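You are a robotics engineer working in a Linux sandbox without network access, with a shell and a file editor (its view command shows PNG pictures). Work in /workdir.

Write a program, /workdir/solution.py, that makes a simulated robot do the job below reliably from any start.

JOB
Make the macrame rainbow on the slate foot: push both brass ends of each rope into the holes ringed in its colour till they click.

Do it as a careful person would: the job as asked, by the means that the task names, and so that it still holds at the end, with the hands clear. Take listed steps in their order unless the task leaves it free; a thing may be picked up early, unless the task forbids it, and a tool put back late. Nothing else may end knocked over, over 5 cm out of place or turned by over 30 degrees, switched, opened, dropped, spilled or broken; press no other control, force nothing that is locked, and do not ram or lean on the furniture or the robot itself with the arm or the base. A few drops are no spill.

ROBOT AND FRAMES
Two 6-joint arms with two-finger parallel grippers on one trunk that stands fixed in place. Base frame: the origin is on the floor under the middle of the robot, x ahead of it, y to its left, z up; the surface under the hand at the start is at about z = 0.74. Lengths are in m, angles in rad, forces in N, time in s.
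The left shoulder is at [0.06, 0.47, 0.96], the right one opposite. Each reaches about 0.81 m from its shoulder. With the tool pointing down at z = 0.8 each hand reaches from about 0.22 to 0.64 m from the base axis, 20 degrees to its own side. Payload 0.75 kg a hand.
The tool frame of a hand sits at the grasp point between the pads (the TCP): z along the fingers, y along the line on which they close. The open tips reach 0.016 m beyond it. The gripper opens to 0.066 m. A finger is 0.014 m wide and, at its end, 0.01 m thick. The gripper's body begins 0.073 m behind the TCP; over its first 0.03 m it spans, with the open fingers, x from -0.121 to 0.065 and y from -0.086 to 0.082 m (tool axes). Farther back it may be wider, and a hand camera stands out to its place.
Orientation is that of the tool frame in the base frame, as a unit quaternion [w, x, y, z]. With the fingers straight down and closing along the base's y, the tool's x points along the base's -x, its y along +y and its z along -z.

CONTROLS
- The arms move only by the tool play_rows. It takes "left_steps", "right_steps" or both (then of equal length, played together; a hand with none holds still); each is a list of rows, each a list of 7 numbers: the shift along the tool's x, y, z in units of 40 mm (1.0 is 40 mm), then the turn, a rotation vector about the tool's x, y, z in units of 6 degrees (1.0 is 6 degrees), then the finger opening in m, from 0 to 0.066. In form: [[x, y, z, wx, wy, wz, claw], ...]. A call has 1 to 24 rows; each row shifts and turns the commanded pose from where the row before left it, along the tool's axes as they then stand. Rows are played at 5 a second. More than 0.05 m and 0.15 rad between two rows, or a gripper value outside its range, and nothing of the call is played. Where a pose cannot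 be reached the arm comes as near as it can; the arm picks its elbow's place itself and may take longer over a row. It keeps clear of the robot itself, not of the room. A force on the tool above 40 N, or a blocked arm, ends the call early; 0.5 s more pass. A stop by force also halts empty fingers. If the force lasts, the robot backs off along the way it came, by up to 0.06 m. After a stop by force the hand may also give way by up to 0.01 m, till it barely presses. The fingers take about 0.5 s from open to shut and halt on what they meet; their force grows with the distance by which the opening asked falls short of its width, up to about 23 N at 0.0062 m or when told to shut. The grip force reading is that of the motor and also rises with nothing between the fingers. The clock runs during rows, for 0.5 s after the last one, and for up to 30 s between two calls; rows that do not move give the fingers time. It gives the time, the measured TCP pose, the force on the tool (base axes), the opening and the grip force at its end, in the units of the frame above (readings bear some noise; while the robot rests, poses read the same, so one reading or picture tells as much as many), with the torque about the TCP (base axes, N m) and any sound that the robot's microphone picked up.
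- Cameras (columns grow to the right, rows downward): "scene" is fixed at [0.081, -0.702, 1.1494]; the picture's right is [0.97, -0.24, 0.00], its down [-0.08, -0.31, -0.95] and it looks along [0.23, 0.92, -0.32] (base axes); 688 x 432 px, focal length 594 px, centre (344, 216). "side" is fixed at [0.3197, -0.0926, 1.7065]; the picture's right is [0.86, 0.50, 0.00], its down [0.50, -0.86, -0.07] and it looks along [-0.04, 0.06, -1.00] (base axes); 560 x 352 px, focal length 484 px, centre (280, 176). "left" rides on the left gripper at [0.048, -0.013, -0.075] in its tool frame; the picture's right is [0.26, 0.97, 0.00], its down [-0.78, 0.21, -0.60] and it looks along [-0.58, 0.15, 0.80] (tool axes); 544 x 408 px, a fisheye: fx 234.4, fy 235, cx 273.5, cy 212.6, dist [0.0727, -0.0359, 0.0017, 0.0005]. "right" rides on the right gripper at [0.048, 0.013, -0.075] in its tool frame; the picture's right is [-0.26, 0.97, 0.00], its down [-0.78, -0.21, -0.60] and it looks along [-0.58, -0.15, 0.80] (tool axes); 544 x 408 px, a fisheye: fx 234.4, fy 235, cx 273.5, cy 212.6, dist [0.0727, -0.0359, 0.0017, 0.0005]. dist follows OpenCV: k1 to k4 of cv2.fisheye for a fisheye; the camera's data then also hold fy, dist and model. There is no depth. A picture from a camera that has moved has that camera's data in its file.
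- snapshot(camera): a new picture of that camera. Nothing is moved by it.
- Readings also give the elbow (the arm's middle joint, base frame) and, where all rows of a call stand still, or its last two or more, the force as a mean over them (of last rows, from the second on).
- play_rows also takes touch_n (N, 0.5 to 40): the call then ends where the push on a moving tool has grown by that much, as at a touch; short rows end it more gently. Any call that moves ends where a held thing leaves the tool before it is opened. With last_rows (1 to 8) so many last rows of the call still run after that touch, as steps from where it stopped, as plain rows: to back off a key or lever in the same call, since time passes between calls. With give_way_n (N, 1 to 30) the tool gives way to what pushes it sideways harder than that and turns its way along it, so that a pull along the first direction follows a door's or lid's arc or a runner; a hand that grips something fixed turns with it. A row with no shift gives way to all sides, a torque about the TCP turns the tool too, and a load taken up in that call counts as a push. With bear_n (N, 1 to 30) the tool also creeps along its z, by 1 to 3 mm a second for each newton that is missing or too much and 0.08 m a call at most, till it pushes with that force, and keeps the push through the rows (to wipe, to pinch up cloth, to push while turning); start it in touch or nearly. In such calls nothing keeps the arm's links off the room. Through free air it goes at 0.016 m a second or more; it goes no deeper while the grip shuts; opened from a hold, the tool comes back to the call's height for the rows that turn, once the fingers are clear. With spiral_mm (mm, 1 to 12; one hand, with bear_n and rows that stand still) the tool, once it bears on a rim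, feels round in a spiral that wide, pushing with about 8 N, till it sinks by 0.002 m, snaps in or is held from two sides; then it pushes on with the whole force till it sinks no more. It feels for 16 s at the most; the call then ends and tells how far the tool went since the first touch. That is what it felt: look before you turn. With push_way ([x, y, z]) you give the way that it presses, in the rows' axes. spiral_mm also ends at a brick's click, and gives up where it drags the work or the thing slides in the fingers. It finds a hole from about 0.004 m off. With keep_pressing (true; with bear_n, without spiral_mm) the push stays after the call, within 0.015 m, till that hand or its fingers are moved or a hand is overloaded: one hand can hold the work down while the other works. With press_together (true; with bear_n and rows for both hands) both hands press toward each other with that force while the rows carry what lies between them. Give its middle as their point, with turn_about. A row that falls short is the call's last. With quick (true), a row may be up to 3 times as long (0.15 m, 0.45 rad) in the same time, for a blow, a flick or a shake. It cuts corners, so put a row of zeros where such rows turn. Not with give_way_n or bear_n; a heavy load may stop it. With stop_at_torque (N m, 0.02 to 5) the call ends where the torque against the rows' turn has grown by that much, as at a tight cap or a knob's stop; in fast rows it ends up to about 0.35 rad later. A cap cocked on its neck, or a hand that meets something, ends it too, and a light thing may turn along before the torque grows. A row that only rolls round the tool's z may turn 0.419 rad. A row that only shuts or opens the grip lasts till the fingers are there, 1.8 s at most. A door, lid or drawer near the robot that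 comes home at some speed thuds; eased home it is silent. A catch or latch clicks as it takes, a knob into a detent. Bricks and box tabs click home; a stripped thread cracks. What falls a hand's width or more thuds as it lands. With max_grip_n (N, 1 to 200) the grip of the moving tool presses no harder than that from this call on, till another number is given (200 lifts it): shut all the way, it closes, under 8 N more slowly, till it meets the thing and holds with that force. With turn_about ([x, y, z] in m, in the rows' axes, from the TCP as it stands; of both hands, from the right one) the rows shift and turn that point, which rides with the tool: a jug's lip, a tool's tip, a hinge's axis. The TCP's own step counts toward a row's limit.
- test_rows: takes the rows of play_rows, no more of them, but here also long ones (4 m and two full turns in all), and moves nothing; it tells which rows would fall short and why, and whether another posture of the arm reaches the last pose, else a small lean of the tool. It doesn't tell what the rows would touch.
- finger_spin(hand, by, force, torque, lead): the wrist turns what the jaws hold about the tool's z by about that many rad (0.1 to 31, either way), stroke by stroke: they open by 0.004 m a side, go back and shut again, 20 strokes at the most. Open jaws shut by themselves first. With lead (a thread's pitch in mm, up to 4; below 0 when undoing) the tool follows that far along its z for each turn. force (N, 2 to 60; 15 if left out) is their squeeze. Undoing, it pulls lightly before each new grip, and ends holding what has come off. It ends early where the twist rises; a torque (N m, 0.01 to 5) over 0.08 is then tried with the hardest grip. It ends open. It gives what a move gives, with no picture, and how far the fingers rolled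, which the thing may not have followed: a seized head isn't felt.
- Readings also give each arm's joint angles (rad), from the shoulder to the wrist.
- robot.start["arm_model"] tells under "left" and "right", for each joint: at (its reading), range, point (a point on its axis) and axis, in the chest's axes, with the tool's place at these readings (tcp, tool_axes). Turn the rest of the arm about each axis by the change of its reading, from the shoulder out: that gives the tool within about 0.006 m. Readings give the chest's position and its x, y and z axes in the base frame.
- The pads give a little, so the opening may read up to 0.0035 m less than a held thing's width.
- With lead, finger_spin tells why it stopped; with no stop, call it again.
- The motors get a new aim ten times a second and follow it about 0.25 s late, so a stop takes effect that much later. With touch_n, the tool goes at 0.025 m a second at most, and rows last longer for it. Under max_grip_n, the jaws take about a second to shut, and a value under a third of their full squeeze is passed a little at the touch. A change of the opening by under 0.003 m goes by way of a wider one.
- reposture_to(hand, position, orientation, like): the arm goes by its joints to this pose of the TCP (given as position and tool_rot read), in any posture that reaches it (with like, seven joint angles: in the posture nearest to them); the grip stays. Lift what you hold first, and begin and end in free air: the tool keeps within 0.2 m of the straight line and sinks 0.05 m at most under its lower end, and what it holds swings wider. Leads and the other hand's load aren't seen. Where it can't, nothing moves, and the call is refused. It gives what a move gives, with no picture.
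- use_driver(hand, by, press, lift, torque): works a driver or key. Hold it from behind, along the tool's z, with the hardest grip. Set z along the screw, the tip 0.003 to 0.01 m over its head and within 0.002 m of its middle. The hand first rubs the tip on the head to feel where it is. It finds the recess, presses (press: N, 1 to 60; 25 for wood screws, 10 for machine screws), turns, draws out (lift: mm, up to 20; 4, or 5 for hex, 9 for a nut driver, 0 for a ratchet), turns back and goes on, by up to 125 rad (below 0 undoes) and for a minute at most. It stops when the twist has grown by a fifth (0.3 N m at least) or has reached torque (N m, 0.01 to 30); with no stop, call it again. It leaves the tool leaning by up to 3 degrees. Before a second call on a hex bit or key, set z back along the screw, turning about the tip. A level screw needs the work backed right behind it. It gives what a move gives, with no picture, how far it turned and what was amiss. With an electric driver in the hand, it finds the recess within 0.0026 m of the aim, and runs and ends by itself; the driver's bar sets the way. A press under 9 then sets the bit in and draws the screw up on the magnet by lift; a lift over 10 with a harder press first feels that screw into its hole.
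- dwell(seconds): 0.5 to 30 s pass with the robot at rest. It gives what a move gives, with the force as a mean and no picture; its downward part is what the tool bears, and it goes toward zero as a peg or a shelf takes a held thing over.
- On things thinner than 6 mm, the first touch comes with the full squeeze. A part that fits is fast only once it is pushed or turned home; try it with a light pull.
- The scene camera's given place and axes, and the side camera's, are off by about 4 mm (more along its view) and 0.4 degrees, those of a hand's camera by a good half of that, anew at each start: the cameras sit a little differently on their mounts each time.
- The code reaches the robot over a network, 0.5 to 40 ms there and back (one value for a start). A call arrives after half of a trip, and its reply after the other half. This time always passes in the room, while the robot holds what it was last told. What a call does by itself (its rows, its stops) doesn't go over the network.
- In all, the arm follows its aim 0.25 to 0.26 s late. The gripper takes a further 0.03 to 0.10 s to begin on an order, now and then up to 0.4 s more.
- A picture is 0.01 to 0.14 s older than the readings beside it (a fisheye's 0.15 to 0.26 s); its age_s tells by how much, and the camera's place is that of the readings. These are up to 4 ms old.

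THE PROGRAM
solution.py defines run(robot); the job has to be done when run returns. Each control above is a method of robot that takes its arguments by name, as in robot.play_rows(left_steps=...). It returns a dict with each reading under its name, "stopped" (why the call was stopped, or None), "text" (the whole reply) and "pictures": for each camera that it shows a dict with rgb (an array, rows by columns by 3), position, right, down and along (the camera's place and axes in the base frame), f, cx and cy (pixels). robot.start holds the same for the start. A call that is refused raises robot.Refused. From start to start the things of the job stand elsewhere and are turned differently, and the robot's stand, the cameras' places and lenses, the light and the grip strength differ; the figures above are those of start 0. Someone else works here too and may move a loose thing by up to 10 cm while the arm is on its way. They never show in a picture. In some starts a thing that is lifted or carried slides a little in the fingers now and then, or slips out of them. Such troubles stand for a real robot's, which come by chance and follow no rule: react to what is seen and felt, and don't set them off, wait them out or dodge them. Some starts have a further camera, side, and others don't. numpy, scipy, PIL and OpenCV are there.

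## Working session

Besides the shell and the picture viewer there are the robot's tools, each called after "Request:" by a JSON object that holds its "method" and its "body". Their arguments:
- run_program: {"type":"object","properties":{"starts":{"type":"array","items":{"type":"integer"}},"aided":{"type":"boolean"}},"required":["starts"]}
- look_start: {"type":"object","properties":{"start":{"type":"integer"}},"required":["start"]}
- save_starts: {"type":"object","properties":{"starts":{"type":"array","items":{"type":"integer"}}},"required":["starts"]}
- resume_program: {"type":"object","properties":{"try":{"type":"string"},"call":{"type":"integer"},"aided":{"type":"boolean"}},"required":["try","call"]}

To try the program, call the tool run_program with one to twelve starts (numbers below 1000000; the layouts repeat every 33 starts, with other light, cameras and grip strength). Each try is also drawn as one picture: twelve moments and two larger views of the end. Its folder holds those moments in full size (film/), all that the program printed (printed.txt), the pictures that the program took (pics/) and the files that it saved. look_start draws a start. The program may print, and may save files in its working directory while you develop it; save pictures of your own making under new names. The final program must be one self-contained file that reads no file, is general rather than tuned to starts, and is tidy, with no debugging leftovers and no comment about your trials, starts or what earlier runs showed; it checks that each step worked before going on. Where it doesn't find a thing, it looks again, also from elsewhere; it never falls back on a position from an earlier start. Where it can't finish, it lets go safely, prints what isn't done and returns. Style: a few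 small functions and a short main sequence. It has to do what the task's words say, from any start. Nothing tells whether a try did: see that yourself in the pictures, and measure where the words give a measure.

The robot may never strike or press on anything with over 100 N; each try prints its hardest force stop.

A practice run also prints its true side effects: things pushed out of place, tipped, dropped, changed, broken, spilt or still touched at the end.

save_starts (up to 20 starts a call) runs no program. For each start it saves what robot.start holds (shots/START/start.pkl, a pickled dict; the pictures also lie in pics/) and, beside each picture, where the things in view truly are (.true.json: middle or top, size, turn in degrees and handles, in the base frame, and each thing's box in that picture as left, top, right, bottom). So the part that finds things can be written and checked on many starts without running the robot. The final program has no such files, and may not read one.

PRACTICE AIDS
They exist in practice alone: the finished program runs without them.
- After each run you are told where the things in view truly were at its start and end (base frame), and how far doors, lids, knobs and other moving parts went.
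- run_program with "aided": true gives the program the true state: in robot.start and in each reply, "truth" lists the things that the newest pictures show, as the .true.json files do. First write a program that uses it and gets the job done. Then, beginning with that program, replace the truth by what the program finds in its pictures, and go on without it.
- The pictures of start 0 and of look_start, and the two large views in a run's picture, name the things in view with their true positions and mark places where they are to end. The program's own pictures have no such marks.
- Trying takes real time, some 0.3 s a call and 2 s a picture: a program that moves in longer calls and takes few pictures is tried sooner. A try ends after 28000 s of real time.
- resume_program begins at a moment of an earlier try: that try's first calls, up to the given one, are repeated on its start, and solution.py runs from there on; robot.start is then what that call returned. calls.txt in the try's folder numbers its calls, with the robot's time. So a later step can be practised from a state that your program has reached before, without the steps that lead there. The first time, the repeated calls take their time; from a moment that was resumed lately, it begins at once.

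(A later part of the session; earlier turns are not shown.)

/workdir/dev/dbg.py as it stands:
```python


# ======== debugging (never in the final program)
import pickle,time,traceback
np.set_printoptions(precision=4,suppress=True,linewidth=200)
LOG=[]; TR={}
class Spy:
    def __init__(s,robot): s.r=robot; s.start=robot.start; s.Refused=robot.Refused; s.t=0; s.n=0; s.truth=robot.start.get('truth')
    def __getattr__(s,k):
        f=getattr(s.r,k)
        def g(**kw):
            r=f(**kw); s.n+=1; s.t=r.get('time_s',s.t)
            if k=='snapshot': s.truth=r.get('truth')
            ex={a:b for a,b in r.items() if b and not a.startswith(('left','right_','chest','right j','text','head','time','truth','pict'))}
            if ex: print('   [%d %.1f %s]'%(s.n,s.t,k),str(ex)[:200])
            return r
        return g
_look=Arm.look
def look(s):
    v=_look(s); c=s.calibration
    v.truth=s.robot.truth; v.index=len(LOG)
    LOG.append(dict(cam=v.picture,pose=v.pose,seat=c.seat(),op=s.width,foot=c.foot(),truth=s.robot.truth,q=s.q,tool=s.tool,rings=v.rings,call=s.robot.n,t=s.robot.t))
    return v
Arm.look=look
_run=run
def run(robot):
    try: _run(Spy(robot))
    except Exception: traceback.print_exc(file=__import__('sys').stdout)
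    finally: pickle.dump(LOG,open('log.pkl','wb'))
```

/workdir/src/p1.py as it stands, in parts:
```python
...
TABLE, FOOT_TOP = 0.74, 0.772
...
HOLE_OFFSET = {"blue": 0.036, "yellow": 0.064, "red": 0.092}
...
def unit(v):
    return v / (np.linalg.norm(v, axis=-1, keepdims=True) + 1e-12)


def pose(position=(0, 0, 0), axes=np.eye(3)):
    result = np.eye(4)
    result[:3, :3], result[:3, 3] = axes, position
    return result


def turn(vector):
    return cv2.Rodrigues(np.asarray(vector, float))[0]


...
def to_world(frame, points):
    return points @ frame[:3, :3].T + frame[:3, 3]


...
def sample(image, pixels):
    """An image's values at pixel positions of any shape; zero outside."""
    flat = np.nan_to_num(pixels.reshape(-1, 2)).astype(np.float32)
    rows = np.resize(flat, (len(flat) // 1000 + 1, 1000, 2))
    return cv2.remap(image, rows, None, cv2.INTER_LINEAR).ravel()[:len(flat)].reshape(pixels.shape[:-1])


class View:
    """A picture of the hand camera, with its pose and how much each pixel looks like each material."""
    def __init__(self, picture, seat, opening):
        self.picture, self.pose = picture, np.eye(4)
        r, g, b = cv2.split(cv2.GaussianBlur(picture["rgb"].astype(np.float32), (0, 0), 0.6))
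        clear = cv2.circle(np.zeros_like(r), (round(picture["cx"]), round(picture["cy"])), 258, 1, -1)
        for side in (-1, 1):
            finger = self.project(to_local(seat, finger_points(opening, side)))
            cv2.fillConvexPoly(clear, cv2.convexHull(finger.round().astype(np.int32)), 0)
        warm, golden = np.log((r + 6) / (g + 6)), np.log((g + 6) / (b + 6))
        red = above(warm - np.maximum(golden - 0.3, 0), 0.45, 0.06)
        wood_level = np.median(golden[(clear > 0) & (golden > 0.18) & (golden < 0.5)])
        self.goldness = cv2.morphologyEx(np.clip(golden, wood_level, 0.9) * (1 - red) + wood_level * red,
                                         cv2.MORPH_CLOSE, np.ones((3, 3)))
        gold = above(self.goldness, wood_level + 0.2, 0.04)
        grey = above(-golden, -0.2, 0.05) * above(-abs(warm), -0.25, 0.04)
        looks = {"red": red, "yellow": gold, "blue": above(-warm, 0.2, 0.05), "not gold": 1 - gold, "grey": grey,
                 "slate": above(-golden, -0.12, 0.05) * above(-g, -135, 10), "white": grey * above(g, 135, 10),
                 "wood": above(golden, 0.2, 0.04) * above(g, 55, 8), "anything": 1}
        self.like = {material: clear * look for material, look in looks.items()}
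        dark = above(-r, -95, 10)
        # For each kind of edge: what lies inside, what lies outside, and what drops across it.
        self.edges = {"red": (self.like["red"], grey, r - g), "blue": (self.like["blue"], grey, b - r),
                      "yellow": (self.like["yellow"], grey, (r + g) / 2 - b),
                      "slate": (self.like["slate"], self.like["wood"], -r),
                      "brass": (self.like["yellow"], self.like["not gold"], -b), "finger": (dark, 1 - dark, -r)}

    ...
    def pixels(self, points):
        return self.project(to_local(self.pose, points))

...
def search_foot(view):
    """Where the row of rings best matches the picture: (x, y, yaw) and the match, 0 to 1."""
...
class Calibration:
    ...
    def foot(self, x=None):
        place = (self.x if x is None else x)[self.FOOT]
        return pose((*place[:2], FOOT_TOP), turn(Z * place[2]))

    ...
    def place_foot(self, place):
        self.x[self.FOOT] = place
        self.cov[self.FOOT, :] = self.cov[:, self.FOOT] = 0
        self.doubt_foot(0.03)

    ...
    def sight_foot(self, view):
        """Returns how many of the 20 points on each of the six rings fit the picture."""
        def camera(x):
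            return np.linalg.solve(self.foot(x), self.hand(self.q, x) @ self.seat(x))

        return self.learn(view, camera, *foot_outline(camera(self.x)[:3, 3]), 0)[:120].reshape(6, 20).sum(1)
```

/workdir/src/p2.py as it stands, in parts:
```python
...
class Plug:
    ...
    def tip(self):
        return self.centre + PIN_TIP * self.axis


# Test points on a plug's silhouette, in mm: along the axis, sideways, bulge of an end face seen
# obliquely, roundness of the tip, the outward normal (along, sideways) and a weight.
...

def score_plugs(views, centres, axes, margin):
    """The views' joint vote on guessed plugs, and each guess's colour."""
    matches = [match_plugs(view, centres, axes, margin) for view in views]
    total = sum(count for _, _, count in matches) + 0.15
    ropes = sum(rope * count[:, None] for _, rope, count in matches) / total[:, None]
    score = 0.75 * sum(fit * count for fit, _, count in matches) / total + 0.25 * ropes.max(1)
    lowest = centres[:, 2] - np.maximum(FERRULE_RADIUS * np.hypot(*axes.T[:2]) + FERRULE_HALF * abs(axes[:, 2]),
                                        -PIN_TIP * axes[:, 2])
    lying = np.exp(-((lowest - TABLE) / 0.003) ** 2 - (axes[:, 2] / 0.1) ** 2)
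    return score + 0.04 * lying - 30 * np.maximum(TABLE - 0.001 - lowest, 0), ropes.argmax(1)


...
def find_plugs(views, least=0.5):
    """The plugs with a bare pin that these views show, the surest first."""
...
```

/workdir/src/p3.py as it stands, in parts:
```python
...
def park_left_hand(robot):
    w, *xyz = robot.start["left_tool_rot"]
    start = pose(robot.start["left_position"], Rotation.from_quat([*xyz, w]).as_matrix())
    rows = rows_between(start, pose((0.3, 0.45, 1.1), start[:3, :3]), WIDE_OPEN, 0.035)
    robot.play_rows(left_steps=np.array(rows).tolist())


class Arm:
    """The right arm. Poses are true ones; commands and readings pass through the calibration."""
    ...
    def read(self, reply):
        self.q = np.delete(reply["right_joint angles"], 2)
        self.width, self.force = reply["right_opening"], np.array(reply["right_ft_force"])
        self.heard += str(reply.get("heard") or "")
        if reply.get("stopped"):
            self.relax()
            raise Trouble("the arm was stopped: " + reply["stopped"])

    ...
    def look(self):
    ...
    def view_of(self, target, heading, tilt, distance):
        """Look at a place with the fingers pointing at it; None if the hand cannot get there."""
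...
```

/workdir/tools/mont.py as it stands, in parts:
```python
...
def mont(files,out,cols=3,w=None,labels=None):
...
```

View /workdir/view/a.png

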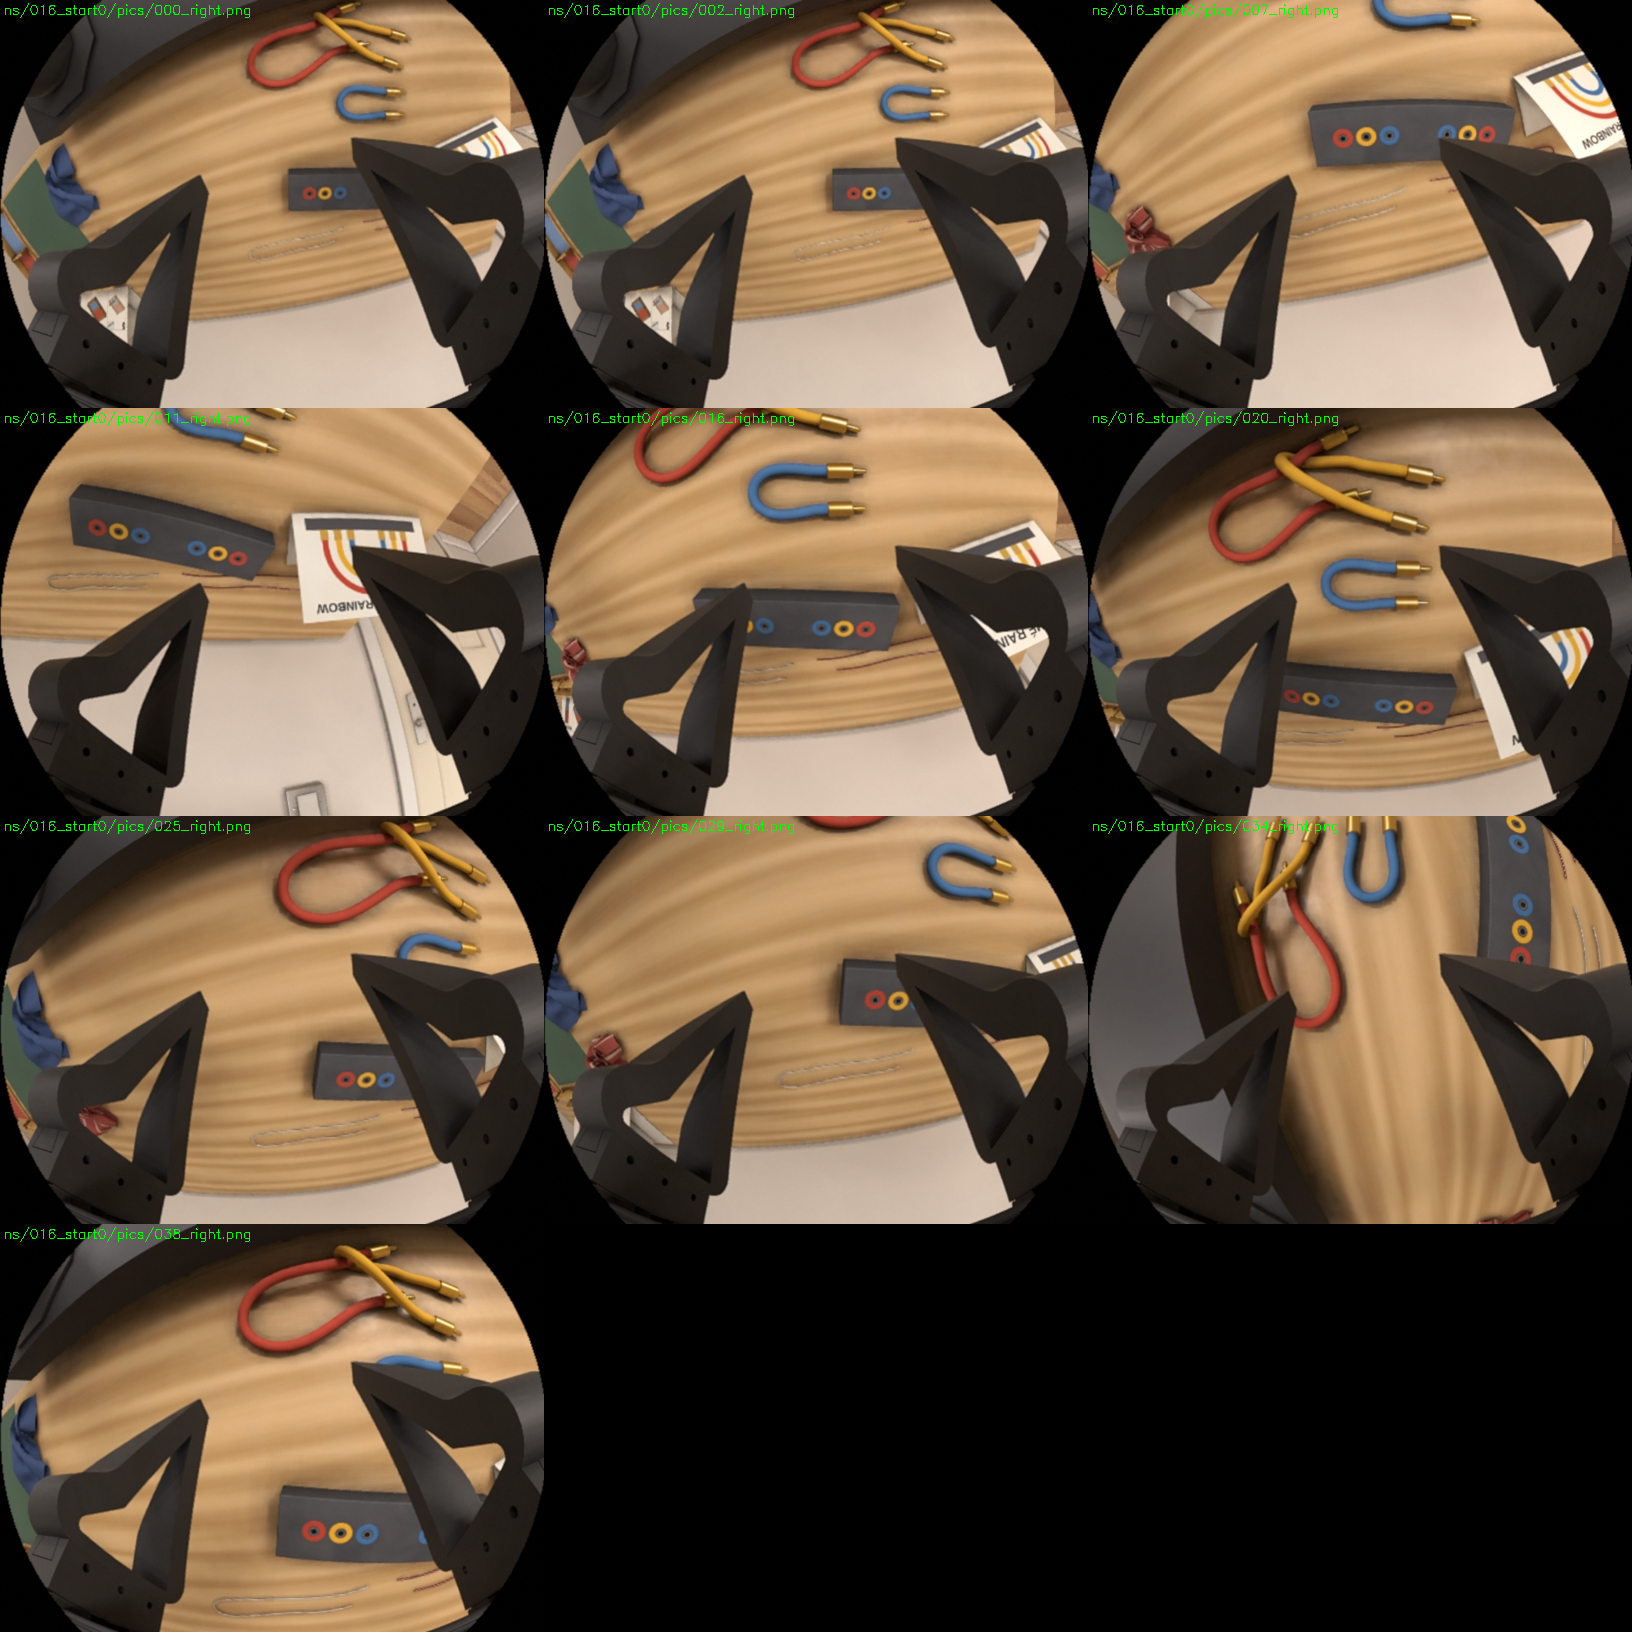

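```bash
cd /workdir; cat > dev/e6.py <<'E'
def run(robot):
    park_left_hand(robot)
    arm=Arm(robot); arm.look()
    v=arm.view_of(np.array([0.48,-0.08,TABLE]),0,12,0.25)
    place,m=search_foot(v); arm.calibration.place_foot(place); print('foot',place,m,arm.calibration.sight_foot(v))
    LOG[-1].update(pose=v.pose,foot=arm.calibration.foot())
    for t,h,ti,d in (((0.46,0.1),30,25,0.24),((0.36,0.04),0,0,0.2),((0.26,0.03),0,-10,0.2),((0.25,-0.16),0,-10,0.2),((0.36,-0.14),0,0,0.2)):
        v=arm.view_of(np.array([*t,TABLE]),h,ti,d)
E
cat src/p1.py src/p2.py src/p3.py dev/e6.py dev/dbg.py > solution.py
```

```text
(no output)
```

Request:
{"method": "run_program", "body": {"starts": [1,3,4,8,9,10,15,20], "aided": true}}

```text
start 1: the program ran to its end; ended at 17 s after 22 calls; force stops 0; side effects: none; picture: runs/017_start1/film.png
truly, at the start (base frame, m): blue rope middle [0.316, -0.084, 0.747]; blue rope brass end middle [0.315, -0.022, 0.748], turned -149.0 degrees; blue rope brass end middle [0.355, -0.033, 0.748], turned 162.0 degrees; yellow rope middle [0.3, -0.176, 0.75]; yellow rope brass end middle [0.274, -0.08, 0.748], turned 176.0 degrees; yellow rope brass end middle [0.384, -0.127, 0.75], turned 119.0 degrees; red rope middle [0.173, -0.249, 0.746]; red rope brass end middle [0.193, -0.146, 0.748], turned -103.0 degrees; red rope brass end middle [0.23, -0.16, 0.748], turned 158.0 degrees; rainbow picture card middle [0.468, 0.118, 0.803], turned -110.0 degrees; slate rainbow foot middle [0.448, -0.142, 0.756], turned -95.0 degrees; maroon cord middle [0.616, -0.002, 0.741]; white cord middle [0.616, -0.288, 0.741]
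truly, at the end (base frame, m): blue rope middle [0.316, -0.084, 0.747]; blue rope brass end middle [0.315, -0.022, 0.748], turned -149.0 degrees; blue rope brass end middle [0.355, -0.033, 0.748], turned 162.0 degrees; yellow rope middle [0.3, -0.176, 0.75]; yellow rope brass end middle [0.274, -0.08, 0.748], turned 176.0 degrees; yellow rope brass end middle [0.384, -0.127, 0.75], turned 119.0 degrees; red rope middle [0.173, -0.249, 0.746]; red rope brass end middle [0.193, -0.146, 0.748], turned -103.0 degrees; red rope brass end middle [0.23, -0.16, 0.748], turned 158.0 degrees; slate rainbow foot middle [0.448, -0.142, 0.756], turned -95.0 degrees; rainbow picture card middle [0.468, 0.118, 0.803], turned -110.0 degrees; maroon cord middle [0.616, -0.002, 0.741]; white cord middle [0.616, -0.288, 0.741]
foot [ 0.427  -0.128  -0.1571] 0.5846462 [20 20 19 20 19 20]

start 3: the program ran to its end; ended at 18 s after 22 calls; force stops 0; side effects: none; picture: runs/017_start3/film.png
truly, at the start (base frame, m): blue rope middle [0.361, -0.104, 0.747]; blue rope brass end middle [0.373, -0.042, 0.748], turned -31.0 degrees; blue rope brass end middle [0.408, -0.061, 0.748], turned 152.0 degrees; yellow rope middle [0.273, -0.009, 0.747]; yellow rope brass end middle [0.283, 0.078, 0.748], turned -106.0 degrees; yellow rope brass end middle [0.321, 0.06, 0.748], turned -135.0 degrees; red rope middle [0.249, -0.322, 0.753]; red rope brass end middle [0.338, -0.266, 0.749], turned -9.0 degrees; red rope brass end middle [0.335, -0.325, 0.749], turned 26.0 degrees; rainbow picture card middle [0.431, 0.202, 0.803], turned -104.0 degrees; slate rainbow foot middle [0.504, -0.08, 0.756], turned -95.0 degrees; maroon cord middle [0.616, 0.048, 0.741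]; white cord middle [0.616, -0.238, 0.741]
truly, at the end (base frame, m): blue rope middle [0.361, -0.104, 0.747]; blue rope brass end middle [0.373, -0.042, 0.748], turned -31.0 degrees; blue rope brass end middle [0.408, -0.061, 0.748], turned 152.0 degrees; yellow rope middle [0.273, -0.009, 0.747]; yellow rope brass end middle [0.283, 0.078, 0.748], turned -106.0 degrees; yellow rope brass end middle [0.321, 0.06, 0.748], turned -135.0 degrees; red rope middle [0.249, -0.322, 0.753]; red rope brass end middle [0.338, -0.266, 0.749], turned -9.0 degrees; red rope brass end middle [0.335, -0.325, 0.749], turned 26.0 degrees; slate rainbow foot middle [0.504, -0.08, 0.756], turned -95.0 degrees; white cord middle [0.616, -0.238, 0.741]; maroon cord middle [0.616, 0.048, 0.741]; rainbow picture card middle [0.431, 0.202, 0.803], turned -104.0 degrees
foot [ 0.496  -0.08   -0.1571] 0.5310403 [20 20 19 19 19 19]

start 4: the program ran to its end; ended at 18 s after 22 calls; force stops 0; side effects: none; picture: runs/017_start4/film.png
truly, at the start (base frame, m): blue rope middle [0.315, -0.069, 0.768]; blue rope brass end middle [0.375, -0.047, 0.749], turned 154.0 degrees; blue rope brass end middle [0.37, -0.103, 0.749], turned 171.0 degrees; yellow rope middle [0.319, -0.085, 0.747]; yellow rope brass end middle [0.296, -0.003, 0.748], turned 1.0 degrees; yellow rope brass end middle [0.338, 0.0, 0.748], turned 86.0 degrees; red rope middle [0.215, -0.076, 0.747]; red rope brass end middle [0.2, 0.029, 0.748], turned -1.0 degrees; red rope brass end middle [0.24, 0.027, 0.748], turned 177.0 degrees; slate rainbow foot middle [0.488, -0.061, 0.756], turned -88.0 degrees; rainbow picture card middle [0.513, 0.193, 0.803], turned -81.0 degrees; white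 cord middle [0.616, -0.238, 0.741]
truly, at the end (base frame, m): blue rope middle [0.315, -0.069, 0.768]; blue rope brass end middle [0.375, -0.047, 0.749], turned 154.0 degrees; blue rope brass end middle [0.37, -0.103, 0.749], turned 171.0 degrees; yellow rope middle [0.319, -0.085, 0.747]; yellow rope brass end middle [0.296, -0.003, 0.748], turned 1.0 degrees; yellow rope brass end middle [0.338, 0.0, 0.748], turned 86.0 degrees; red rope middle [0.215, -0.076, 0.747]; red rope brass end middle [0.2, 0.029, 0.748], turned -1.0 degrees; red rope brass end middle [0.24, 0.027, 0.748], turned 177.0 degrees; slate rainbow foot middle [0.488, -0.061, 0.756], turned -88.0 degrees; white cord middle [0.616, -0.238, 0.741]; maroon cord middle [0.616, 0.048, 0.741]; rainbow picture card middle [0.513, 0.193, 0.803], turned -81.0 degrees
foot [ 0.475 -0.068  0.   ] 0.6073017 [20 20 19 19 18 19]

start 8: the program ran to its end; ended at 17 s after 22 calls; force stops 0; side effects: none; picture: runs/017_start8/film.png
truly, at the start (base frame, m): blue rope middle [0.353, -0.089, 0.747]; blue rope brass end middle [0.333, -0.028, 0.748], turned -117.0 degrees; blue rope brass end middle [0.373, -0.028, 0.748], turned -179.0 degrees; yellow rope middle [0.331, -0.036, 0.752]; yellow rope brass end middle [0.311, 0.045, 0.748], turned 3.0 degrees; yellow rope brass end middle [0.351, 0.047, 0.748], turned -177.0 degrees; red rope middle [0.258, -0.115, 0.747]; red rope brass end middle [0.203, -0.025, 0.748], turned 22.0 degrees; red rope brass end middle [0.24, -0.011, 0.748], turned -160.0 degrees; rainbow picture card middle [0.488, 0.177, 0.803], turned -107.0 degrees; slate rainbow foot middle [0.461, -0.093, 0.756], turned -99.0 degrees; maroon cord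 middle [0.616, 0.048, 0.741]; white cord middle [0.616, -0.238, 0.741]
truly, at the end (base frame, m): blue rope middle [0.353, -0.089, 0.747]; blue rope brass end middle [0.333, -0.028, 0.748], turned -117.0 degrees; blue rope brass end middle [0.373, -0.028, 0.748], turned -179.0 degrees; yellow rope middle [0.331, -0.036, 0.752]; yellow rope brass end middle [0.311, 0.045, 0.748], turned 3.0 degrees; yellow rope brass end middle [0.351, 0.047, 0.748], turned -177.0 degrees; red rope middle [0.258, -0.115, 0.747]; red rope brass end middle [0.203, -0.025, 0.748], turned 22.0 degrees; red rope brass end middle [0.24, -0.011, 0.748], turned -160.0 degrees; slate rainbow foot middle [0.461, -0.093, 0.756], turned -99.0 degrees; white cord middle [0.616, -0.238, 0.741]; maroon cord middle [0.616, 0.048, 0.741]; rainbow picture card middle [0.488, 0.177, 0.803], turned -107.0 degrees
foot [ 0.448  -0.098  -0.1571] 0.56919503 [20 20 19 19 19 19]

start 9: the program ran to its end; ended at 17 s after 22 calls; force stops 0; side effects: none; picture: runs/017_start9/film.png
truly, at the start (base frame, m): blue rope middle [0.382, -0.044, 0.747]; blue rope brass end middle [0.394, 0.019, 0.748], turned 158.0 degrees; blue rope brass end middle [0.428, -0.001, 0.748], turned 150.0 degrees; yellow rope middle [0.324, -0.044, 0.751]; yellow rope brass end middle [0.311, 0.037, 0.748], turned -160.0 degrees; yellow rope brass end middle [0.35, 0.038, 0.748], turned -166.0 degrees; red rope middle [0.244, -0.105, 0.747]; red rope brass end middle [0.221, -0.002, 0.748], turned 3.0 degrees; red rope brass end middle [0.261, 0.0, 0.748], turned -179.0 degrees; slate rainbow foot middle [0.525, -0.122, 0.756], turned -91.0 degrees; rainbow picture card middle [0.529, 0.144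, 0.803], turned -85.0 degrees
truly, at the end (base frame, m): blue rope middle [0.382, -0.044, 0.747]; blue rope brass end middle [0.394, 0.019, 0.748], turned 158.0 degrees; blue rope brass end middle [0.428, -0.001, 0.748], turned 150.0 degrees; yellow rope middle [0.324, -0.044, 0.751]; yellow rope brass end middle [0.311, 0.037, 0.748], turned -160.0 degrees; yellow rope brass end middle [0.35, 0.038, 0.748], turned -166.0 degrees; red rope middle [0.244, -0.105, 0.747]; red rope brass end middle [0.221, -0.002, 0.748], turned 3.0 degrees; red rope brass end middle [0.261, 0.0, 0.748], turned -179.0 degrees; slate rainbow foot middle [0.525, -0.122, 0.756], turned -91.0 degrees; white cord middle [0.616, -0.238, 0.741]; rainbow picture card middle [0.529, 0.144, 0.803], turned -85.0 degrees; maroon cord middle [0.616, 0.048, 0.741]
foot [ 0.511 -0.122  0.   ] 0.5888911 [20 20 18 19 17 19]

start 10: the program ran to its end; ended at 17 s after 22 calls; force stops 0; side effects: none; picture: runs/017_start10/film.png
truly, at the start (base frame, m): blue rope middle [0.343, 0.016, 0.747]; blue rope brass end middle [0.346, 0.081, 0.748], turned -31.0 degrees; blue rope brass end middle [0.382, 0.063, 0.748], turned 155.0 degrees; yellow rope middle [0.289, -0.056, 0.753]; yellow rope brass end middle [0.265, 0.021, 0.748], turned -3.0 degrees; yellow rope brass end middle [0.305, 0.021, 0.748], turned -174.0 degrees; red rope middle [0.221, -0.101, 0.747]; red rope brass end middle [0.19, 0.0, 0.748], turned 9.0 degrees; red rope brass end middle [0.229, 0.005, 0.748], turned -174.0 degrees; rainbow picture card middle [0.518, 0.2, 0.803], turned -86.0 degrees; slate rainbow foot middle [0.462, -0.052, 0.756], turned -90.0 degrees; maroon cord middle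 [0.616, 0.098, 0.741]; white cord middle [0.616, -0.188, 0.741]
truly, at the end (base frame, m): blue rope middle [0.343, 0.016, 0.747]; blue rope brass end middle [0.346, 0.081, 0.748], turned -31.0 degrees; blue rope brass end middle [0.382, 0.063, 0.748], turned 155.0 degrees; yellow rope middle [0.289, -0.056, 0.753]; yellow rope brass end middle [0.265, 0.021, 0.748], turned -3.0 degrees; yellow rope brass end middle [0.305, 0.021, 0.748], turned -174.0 degrees; red rope middle [0.221, -0.101, 0.747]; red rope brass end middle [0.19, 0.0, 0.748], turned 9.0 degrees; red rope brass end middle [0.229, 0.005, 0.748], turned -174.0 degrees; slate rainbow foot middle [0.462, -0.052, 0.756], turned -90.0 degrees; white cord middle [0.616, -0.188, 0.741]; maroon cord middle [0.616, 0.098, 0.741]; rainbow picture card middle [0.518, 0.2, 0.803], turned -86.0 degrees
foot [ 0.454  -0.041   0.0524] 0.5179168 [20 20 19 19 19 19]

start 15: the program ran to its end; ended at 18 s after 22 calls; force stops 0; side effects: none; picture: runs/017_start15/film.png
truly, at the start (base frame, m): blue rope middle [0.319, -0.036, 0.747]; blue rope brass end middle [0.335, 0.026, 0.748], turned -127.0 degrees; blue rope brass end middle [0.369, 0.004, 0.748], turned 148.0 degrees; yellow rope middle [0.364, -0.129, 0.76]; yellow rope brass end middle [0.385, -0.202, 0.749], turned -34.0 degrees; yellow rope brass end middle [0.426, -0.184, 0.749], turned -20.0 degrees; red rope middle [0.278, -0.047, 0.758]; red rope brass end middle [0.193, 0.016, 0.748], turned 38.0 degrees; red rope brass end middle [0.223, 0.044, 0.749], turned -4.0 degrees; slate rainbow foot middle [0.493, -0.115, 0.756], turned -78.0 degrees; rainbow picture card middle [0.506, 0.149, 0.803], turned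 -87.0 degrees; maroon cord middle [0.616, 0.048, 0.741]; white cord middle [0.616, -0.238, 0.741]
truly, at the end (base frame, m): blue rope middle [0.319, -0.036, 0.747]; blue rope brass end middle [0.335, 0.026, 0.748], turned -127.0 degrees; blue rope brass end middle [0.369, 0.004, 0.748], turned 148.0 degrees; yellow rope middle [0.364, -0.129, 0.76]; yellow rope brass end middle [0.385, -0.202, 0.749], turned -34.0 degrees; yellow rope brass end middle [0.426, -0.184, 0.749], turned -20.0 degrees; red rope middle [0.278, -0.047, 0.758]; red rope brass end middle [0.193, 0.016, 0.748], turned 38.0 degrees; red rope brass end middle [0.223, 0.044, 0.749], turned -4.0 degrees; slate rainbow foot middle [0.493, -0.115, 0.756], turned -78.0 degrees; white cord middle [0.616, -0.238, 0.741]; rainbow picture card middle [0.506, 0.149, 0.803], turned -87.0 degrees; maroon cord middle [0.616, 0.048, 0.741]
foot [ 0.49   -0.119   0.2094] 0.61117584 [20 20 17 19 17 19]

start 20: the program ran to its end; ended at 18 s after 22 calls; force stops 0; side effects: none; picture: runs/017_start20/film.png
truly, at the start (base frame, m): blue rope middle [0.44, -0.282, 0.747]; blue rope brass end middle [0.398, -0.234, 0.748], turned 21.0 degrees; blue rope brass end middle [0.435, -0.219, 0.748], turned -156.0 degrees; yellow rope middle [0.405, -0.133, 0.747]; yellow rope brass end middle [0.411, -0.049, 0.748], turned -27.0 degrees; yellow rope brass end middle [0.449, -0.061, 0.748], turned 165.0 degrees; red rope middle [0.294, -0.116, 0.747]; red rope brass end middle [0.291, -0.01, 0.748], turned -7.0 degrees; red rope brass end middle [0.33, -0.017, 0.748], turned 170.0 degrees; rainbow picture card middle [0.49, 0.101, 0.803], turned -72.0 degrees; slate rainbow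 foot middle [0.558, -0.161, 0.756], turned -89.0 degrees; maroon cord middle [0.666, -0.052, 0.741]; white cord middle [0.666, -0.338, 0.741]
truly, at the end (base frame, m): blue rope middle [0.44, -0.282, 0.747]; blue rope brass end middle [0.398, -0.234, 0.748], turned 21.0 degrees; blue rope brass end middle [0.435, -0.219, 0.748], turned -156.0 degrees; yellow rope middle [0.405, -0.133, 0.747]; yellow rope brass end middle [0.411, -0.049, 0.748], turned -27.0 degrees; yellow rope brass end middle [0.449, -0.061, 0.748], turned 165.0 degrees; red rope middle [0.294, -0.116, 0.747]; red rope brass end middle [0.291, -0.01, 0.748], turned -7.0 degrees; red rope brass end middle [0.33, -0.017, 0.748], turned 170.0 degrees; slate rainbow foot middle [0.558, -0.161, 0.756], turned -89.0 degrees; rainbow picture card middle [0.49, 0.101, 0.803], turned -72.0 degrees; maroon cord middle [0.666, -0.052, 0.741]; white cord middle [0.666, -0.338, 0.741]
foot [ 0.574 -0.155  0.   ] 0.40601495 [20 20 11 19  0 19]
```

```bash
cd /workdir; python3 - <<'E'
s=open('src/p2.py').read()
a=s.index("# Test points on"); b=s.index("def score_plugs")
s=s[:a]+'''# Test points on a plug's silhouette, in mm: place along the axis, place sideways, bulge of an end
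# face seen obliquely, and the outward normal (along, sideways). Ferrule, shoulders, pin, tip.
SILHOUETTE = np.array([(t, s * 7.5, 0, 0, s) for t in (-10, 0, 10) for s in (-1, 1)]
                      + [(13, s * 5.8, 4.8, 1, 0) for s in (-1, 1)]
                      + [(23, s * 3, 0, 0, s) for s in (-1, 1)] + [(24, 0, 0, 1, 0)])


def match_plugs(view, centres, axes, margin):
    """For guessed plugs: how well their outline fits, which rope follows, and how much this view counts."""
    ray = unit(centres - view.pose[:3, 3])
    cosine = np.sum(axes * ray, 1)[:, None]
    sine, along = np.sqrt(1 - cosine ** 2), unit(axes - cosine * ray)
    origin = view.pixels(centres)
    steps = np.stack([view.pixels(centres + 0.01 * way) - view.pixels(centres - 0.01 * way)
                      for way in (along, np.cross(ray, along))], 1) / 20

    def at(image, t, w):
        return sample(image, origin[:, None] + np.stack(np.broadcast_arrays(t, w), -1) @ steps)

    t, w, bulge, normal_t, normal_w = SILHOUETTE.T
    t = t * sine + bulge * abs(cosine) + 3 * (w == 0)
    inner, outer = (at(view.goldness, t + m * normal_t, w + m * normal_w) for m in (-margin - 0.5, margin))
    edges = np.clip((inner - outer) / (0.5 * (inner - view.wood_level) + 0.1), 0.03, 1)
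    pin = np.prod(edges[:, 8:], 1) ** (1 / 3)
    body = at(view.like["yellow"], np.array([-9, -9, 0, 0, 9, 9]) * sine, np.tile([-4, 4], 3)).mean(1)
    fit = np.sqrt(pin * body) * (0.5 * edges[:, :6].mean(1) + 0.25 * edges[:, 6:8].mean(1) + 0.25 * pin)
    behind = -13 * sine - 7.5 * abs(cosine) - np.array([1, 1, 4, 4]) - margin
    ropes = np.stack([at(view.like[colour], behind, np.tile([-2.5, 2.5], 2)).mean(1) for colour in HOLE_OFFSET], 1)
    nearness = 0.2 / np.linalg.norm(centres - view.pose[:3, 3], axis=1)
    return fit, ropes, (nearness * sine[:, 0] * at(view.like["anything"], t, w).mean(1) ** 2) ** 2


'''+s[b:]
s=s.replace("score = 0.75 * sum(fit * count for fit, _, count in matches) / total + 0.25 * ropes.max(1)","score = sum(fit * count for fit, _, count in matches) / total * (0.5 + 0.5 * ropes.max(1))")
s=s.replace("total = sum(count for _, _, count in matches) + 0.15","total = sum(count for _, _, count in matches) + 0.1")
s=s.replace("score + 0.04 * lying -","score * (1 + 0.06 * lying) -")
open('src/p2.py','w').write(s)
s=open('src/p1.py').read()
s=s.replace("wood_level = np.median","self.wood_level = wood_level = np.median")
open('src/p1.py','w').write(s)
E
cat > tools/common.py <<'E'
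import pickle,time,sys,glob,os
exec(''.join(open(f).read() for f in sorted(glob.glob('/workdir/src/p?.py'))))
sys.path.insert(0,'/workdir/tools'); from mont import mont
np.set_printoptions(precision=3,suppress=True,linewidth=200)
def load(run):
    L=pickle.load(open(f'/workdir/runs/{run}/log.pkl','rb')); return L
def mkview(l):
    v=View(l['cam'],l['seat'],max(l['op'],0)); v.pose=l['pose']; return v
def truths(Ls,foot):
    """true plugs (centres in my frame) from log entries"""
    T={}; ft=None
    for l in Ls:
        for t in l['truth'] or []:
            if 'brass' in t['name']: T[(t['name'],tuple(np.round(t['centre'],2)))]=t
            if 'slate' in t['name']: ft=t
    Ft=pose(np.array(ft['centre'])+[0,0,0.016],turn(Z*np.radians((ft['yaw']+180)%180-90)))
    M=foot@np.linalg.inv(Ft)
    return [(t['name'].split()[0],to_world(M,np.array(t['centre'])),t['tilt']) for t in T.values()]
def draw(v,plugs,im=None):
    im=v.picture['rgb'][...,::-1].copy() if im is None else im
    for p in plugs:
        a,b=v.pixels(np.array([p.centre-0.013*p.axis,p.tip()])); c={'red':(0,0,255),'blue':(255,80,0),'yellow':(0,255,0)}.get(p.colour,(255,255,255))
        cv2.line(im,tuple((a*4).astype(int)),tuple((b*4).astype(int)),c,1,cv2.LINE_AA,2); cv2.circle(im,tuple((b*4).astype(int)),6,c,-1,cv2.LINE_AA,2)
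    return im
E
cat > tools/t6.py <<'E'
exec(open('/workdir/tools/common.py').read())
ims=[]
for run in ['016_start0']+['017_start%d'%s for s in(1,3,4,8,9,10,15,20)]:
    L=load(run); V=[mkview(l) for l in L[3:7]]; T=truths(L,L[-1]['foot']); C=np.array([t[1] for t in T])
    t0=time.time(); F=find_plugs(V,0.25); out=[]; hit=set()
    for p in F:
        d=p.centre+0.007*p.axis-C; k=np.linalg.norm(d,axis=1).argmin(); e=np.linalg.norm(d[k])*1000
        ok=e<6 and T[k][0]==p.colour
        if ok: hit.add(k)
        out.append('%s%.2f%s'%(p.colour[0],p.score,'(%.1f|%.1f)'%(d[k]@p.axis*1000,np.linalg.norm(np.cross(d[k],p.axis))*1000) if ok else '!!%d'%e))
    print(run,'%.1fs'%(time.time()-t0),' '.join(out),'missed',[(T[k][0],T[k][1]) for k in range(len(T)) if k not in hit])
    ims.append(draw(V[1],F)[:260,100:500])
mont(ims,'/workdir/view/a.png',3,600,['']*9)
E
python3 tools/t6.py
```

```text
016_start0 5.0s b0.78(1.6|0.6) y0.76(1.6|1.0) b0.75(1.7|0.5) r0.65!!28 r0.63!!64 y0.58!!45 r0.58!!49 y0.58!!15 y0.49!!15 y0.48!!27 r0.44(1.1|1.9) y0.38!!62 y0.38!!42 missed [('yellow', array([0.247, 0.059, 0.748])), ('red', array([ 0.186, -0.013,  0.748]))]
017_start1 4.3s y0.91(-2.0|1.3) y0.83!!14 b0.81(-0.4|2.3) y0.79!!32 r0.73(-1.3|1.1) r0.66!!53 r0.48(-0.8|2.0) y0.38!!35 missed [('blue', array([ 0.36 , -0.039,  0.748])), ('yellow', array([ 0.386, -0.134,  0.75 ]))]
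017_start3 3.2s y0.85(1.9|1.0) y0.79(1.0|1.6) b0.76(0.4|2.5) r0.74(-2.3|1.5) b0.71(-0.2|3.0) r0.68!!38 y0.52!!104 y0.49!!17 r0.33!!123 missed [('red', array([ 0.338, -0.269,  0.749]))]
017_start4 3.2s r0.69(-2.8|2.0) b0.69(0.5|1.7) b0.67(-0.4|1.1) y0.62!!32 r0.62!!50 y0.57!!76 b0.53!!50 b0.53!!4 b0.50!!43 r0.44!!8 y0.43!!32 missed [('yellow', array([ 0.299, -0.004,  0.748])), ('yellow', array([ 0.342, -0.002,  0.748])), ('red', array([0.204, 0.029, 0.748]))]
017_start8 4.0s r0.91(-0.5|0.6) y0.89(-0.2|0.9) y0.85(0.9|0.9) b0.76(-1.3|5.5) r0.67(-0.1|2.1) y0.66!!19 y0.66!!14 y0.65!!74 b0.58!!37 y0.53!!36 y0.47!!5 missed [('blue', array([ 0.377, -0.028,  0.748]))]
017_start9 3.7s r0.86(-0.1|1.1) r0.84(0.7|1.2) y0.83(0.8|0.8) y0.82(1.1|1.0) b0.78(1.5|1.6) r0.74!!40 r0.74!!41 y0.69!!21 y0.62!!13 y0.51!!28 missed [('blue', array([ 0.425, -0.003,  0.748]))]
017_start10 3.9s y0.87(-0.6|0.9) r0.80(-2.3|0.7) y0.80(-1.1|1.2) r0.74!!47 y0.65!!30 y0.63!!32 y0.60!!15 r0.52!!39 r0.39(0.9|1.6) missed [('blue', array([0.344, 0.081, 0.748])), ('blue', array([0.38 , 0.063, 0.748]))]
017_start15 3.8s y0.78(-0.1|1.6) y0.76(-0.5|0.8) b0.67(1.0|0.8) y0.67!!13 y0.62!!97 y0.62!!111 y0.58!!98 r0.56!!108 r0.47(0.2|2.6) y0.46!!32 b0.42!!82 missed [('blue', array([0.368, 0.005, 0.748])), ('red', array([0.222, 0.045, 0.749]))]
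017_start20 3.8s y0.81(0.3|1.1) b0.76(-1.1|0.7) r0.73(-2.2|0.8) b0.69(0.0|2.3) r0.59!!54 y0.51!!32 r0.42!!124 r0.42!!115 r0.36!!126 missed [('yellow', array([ 0.439, -0.055,  0.748])), ('red', array([ 0.32 , -0.011,  0.748]))]
```

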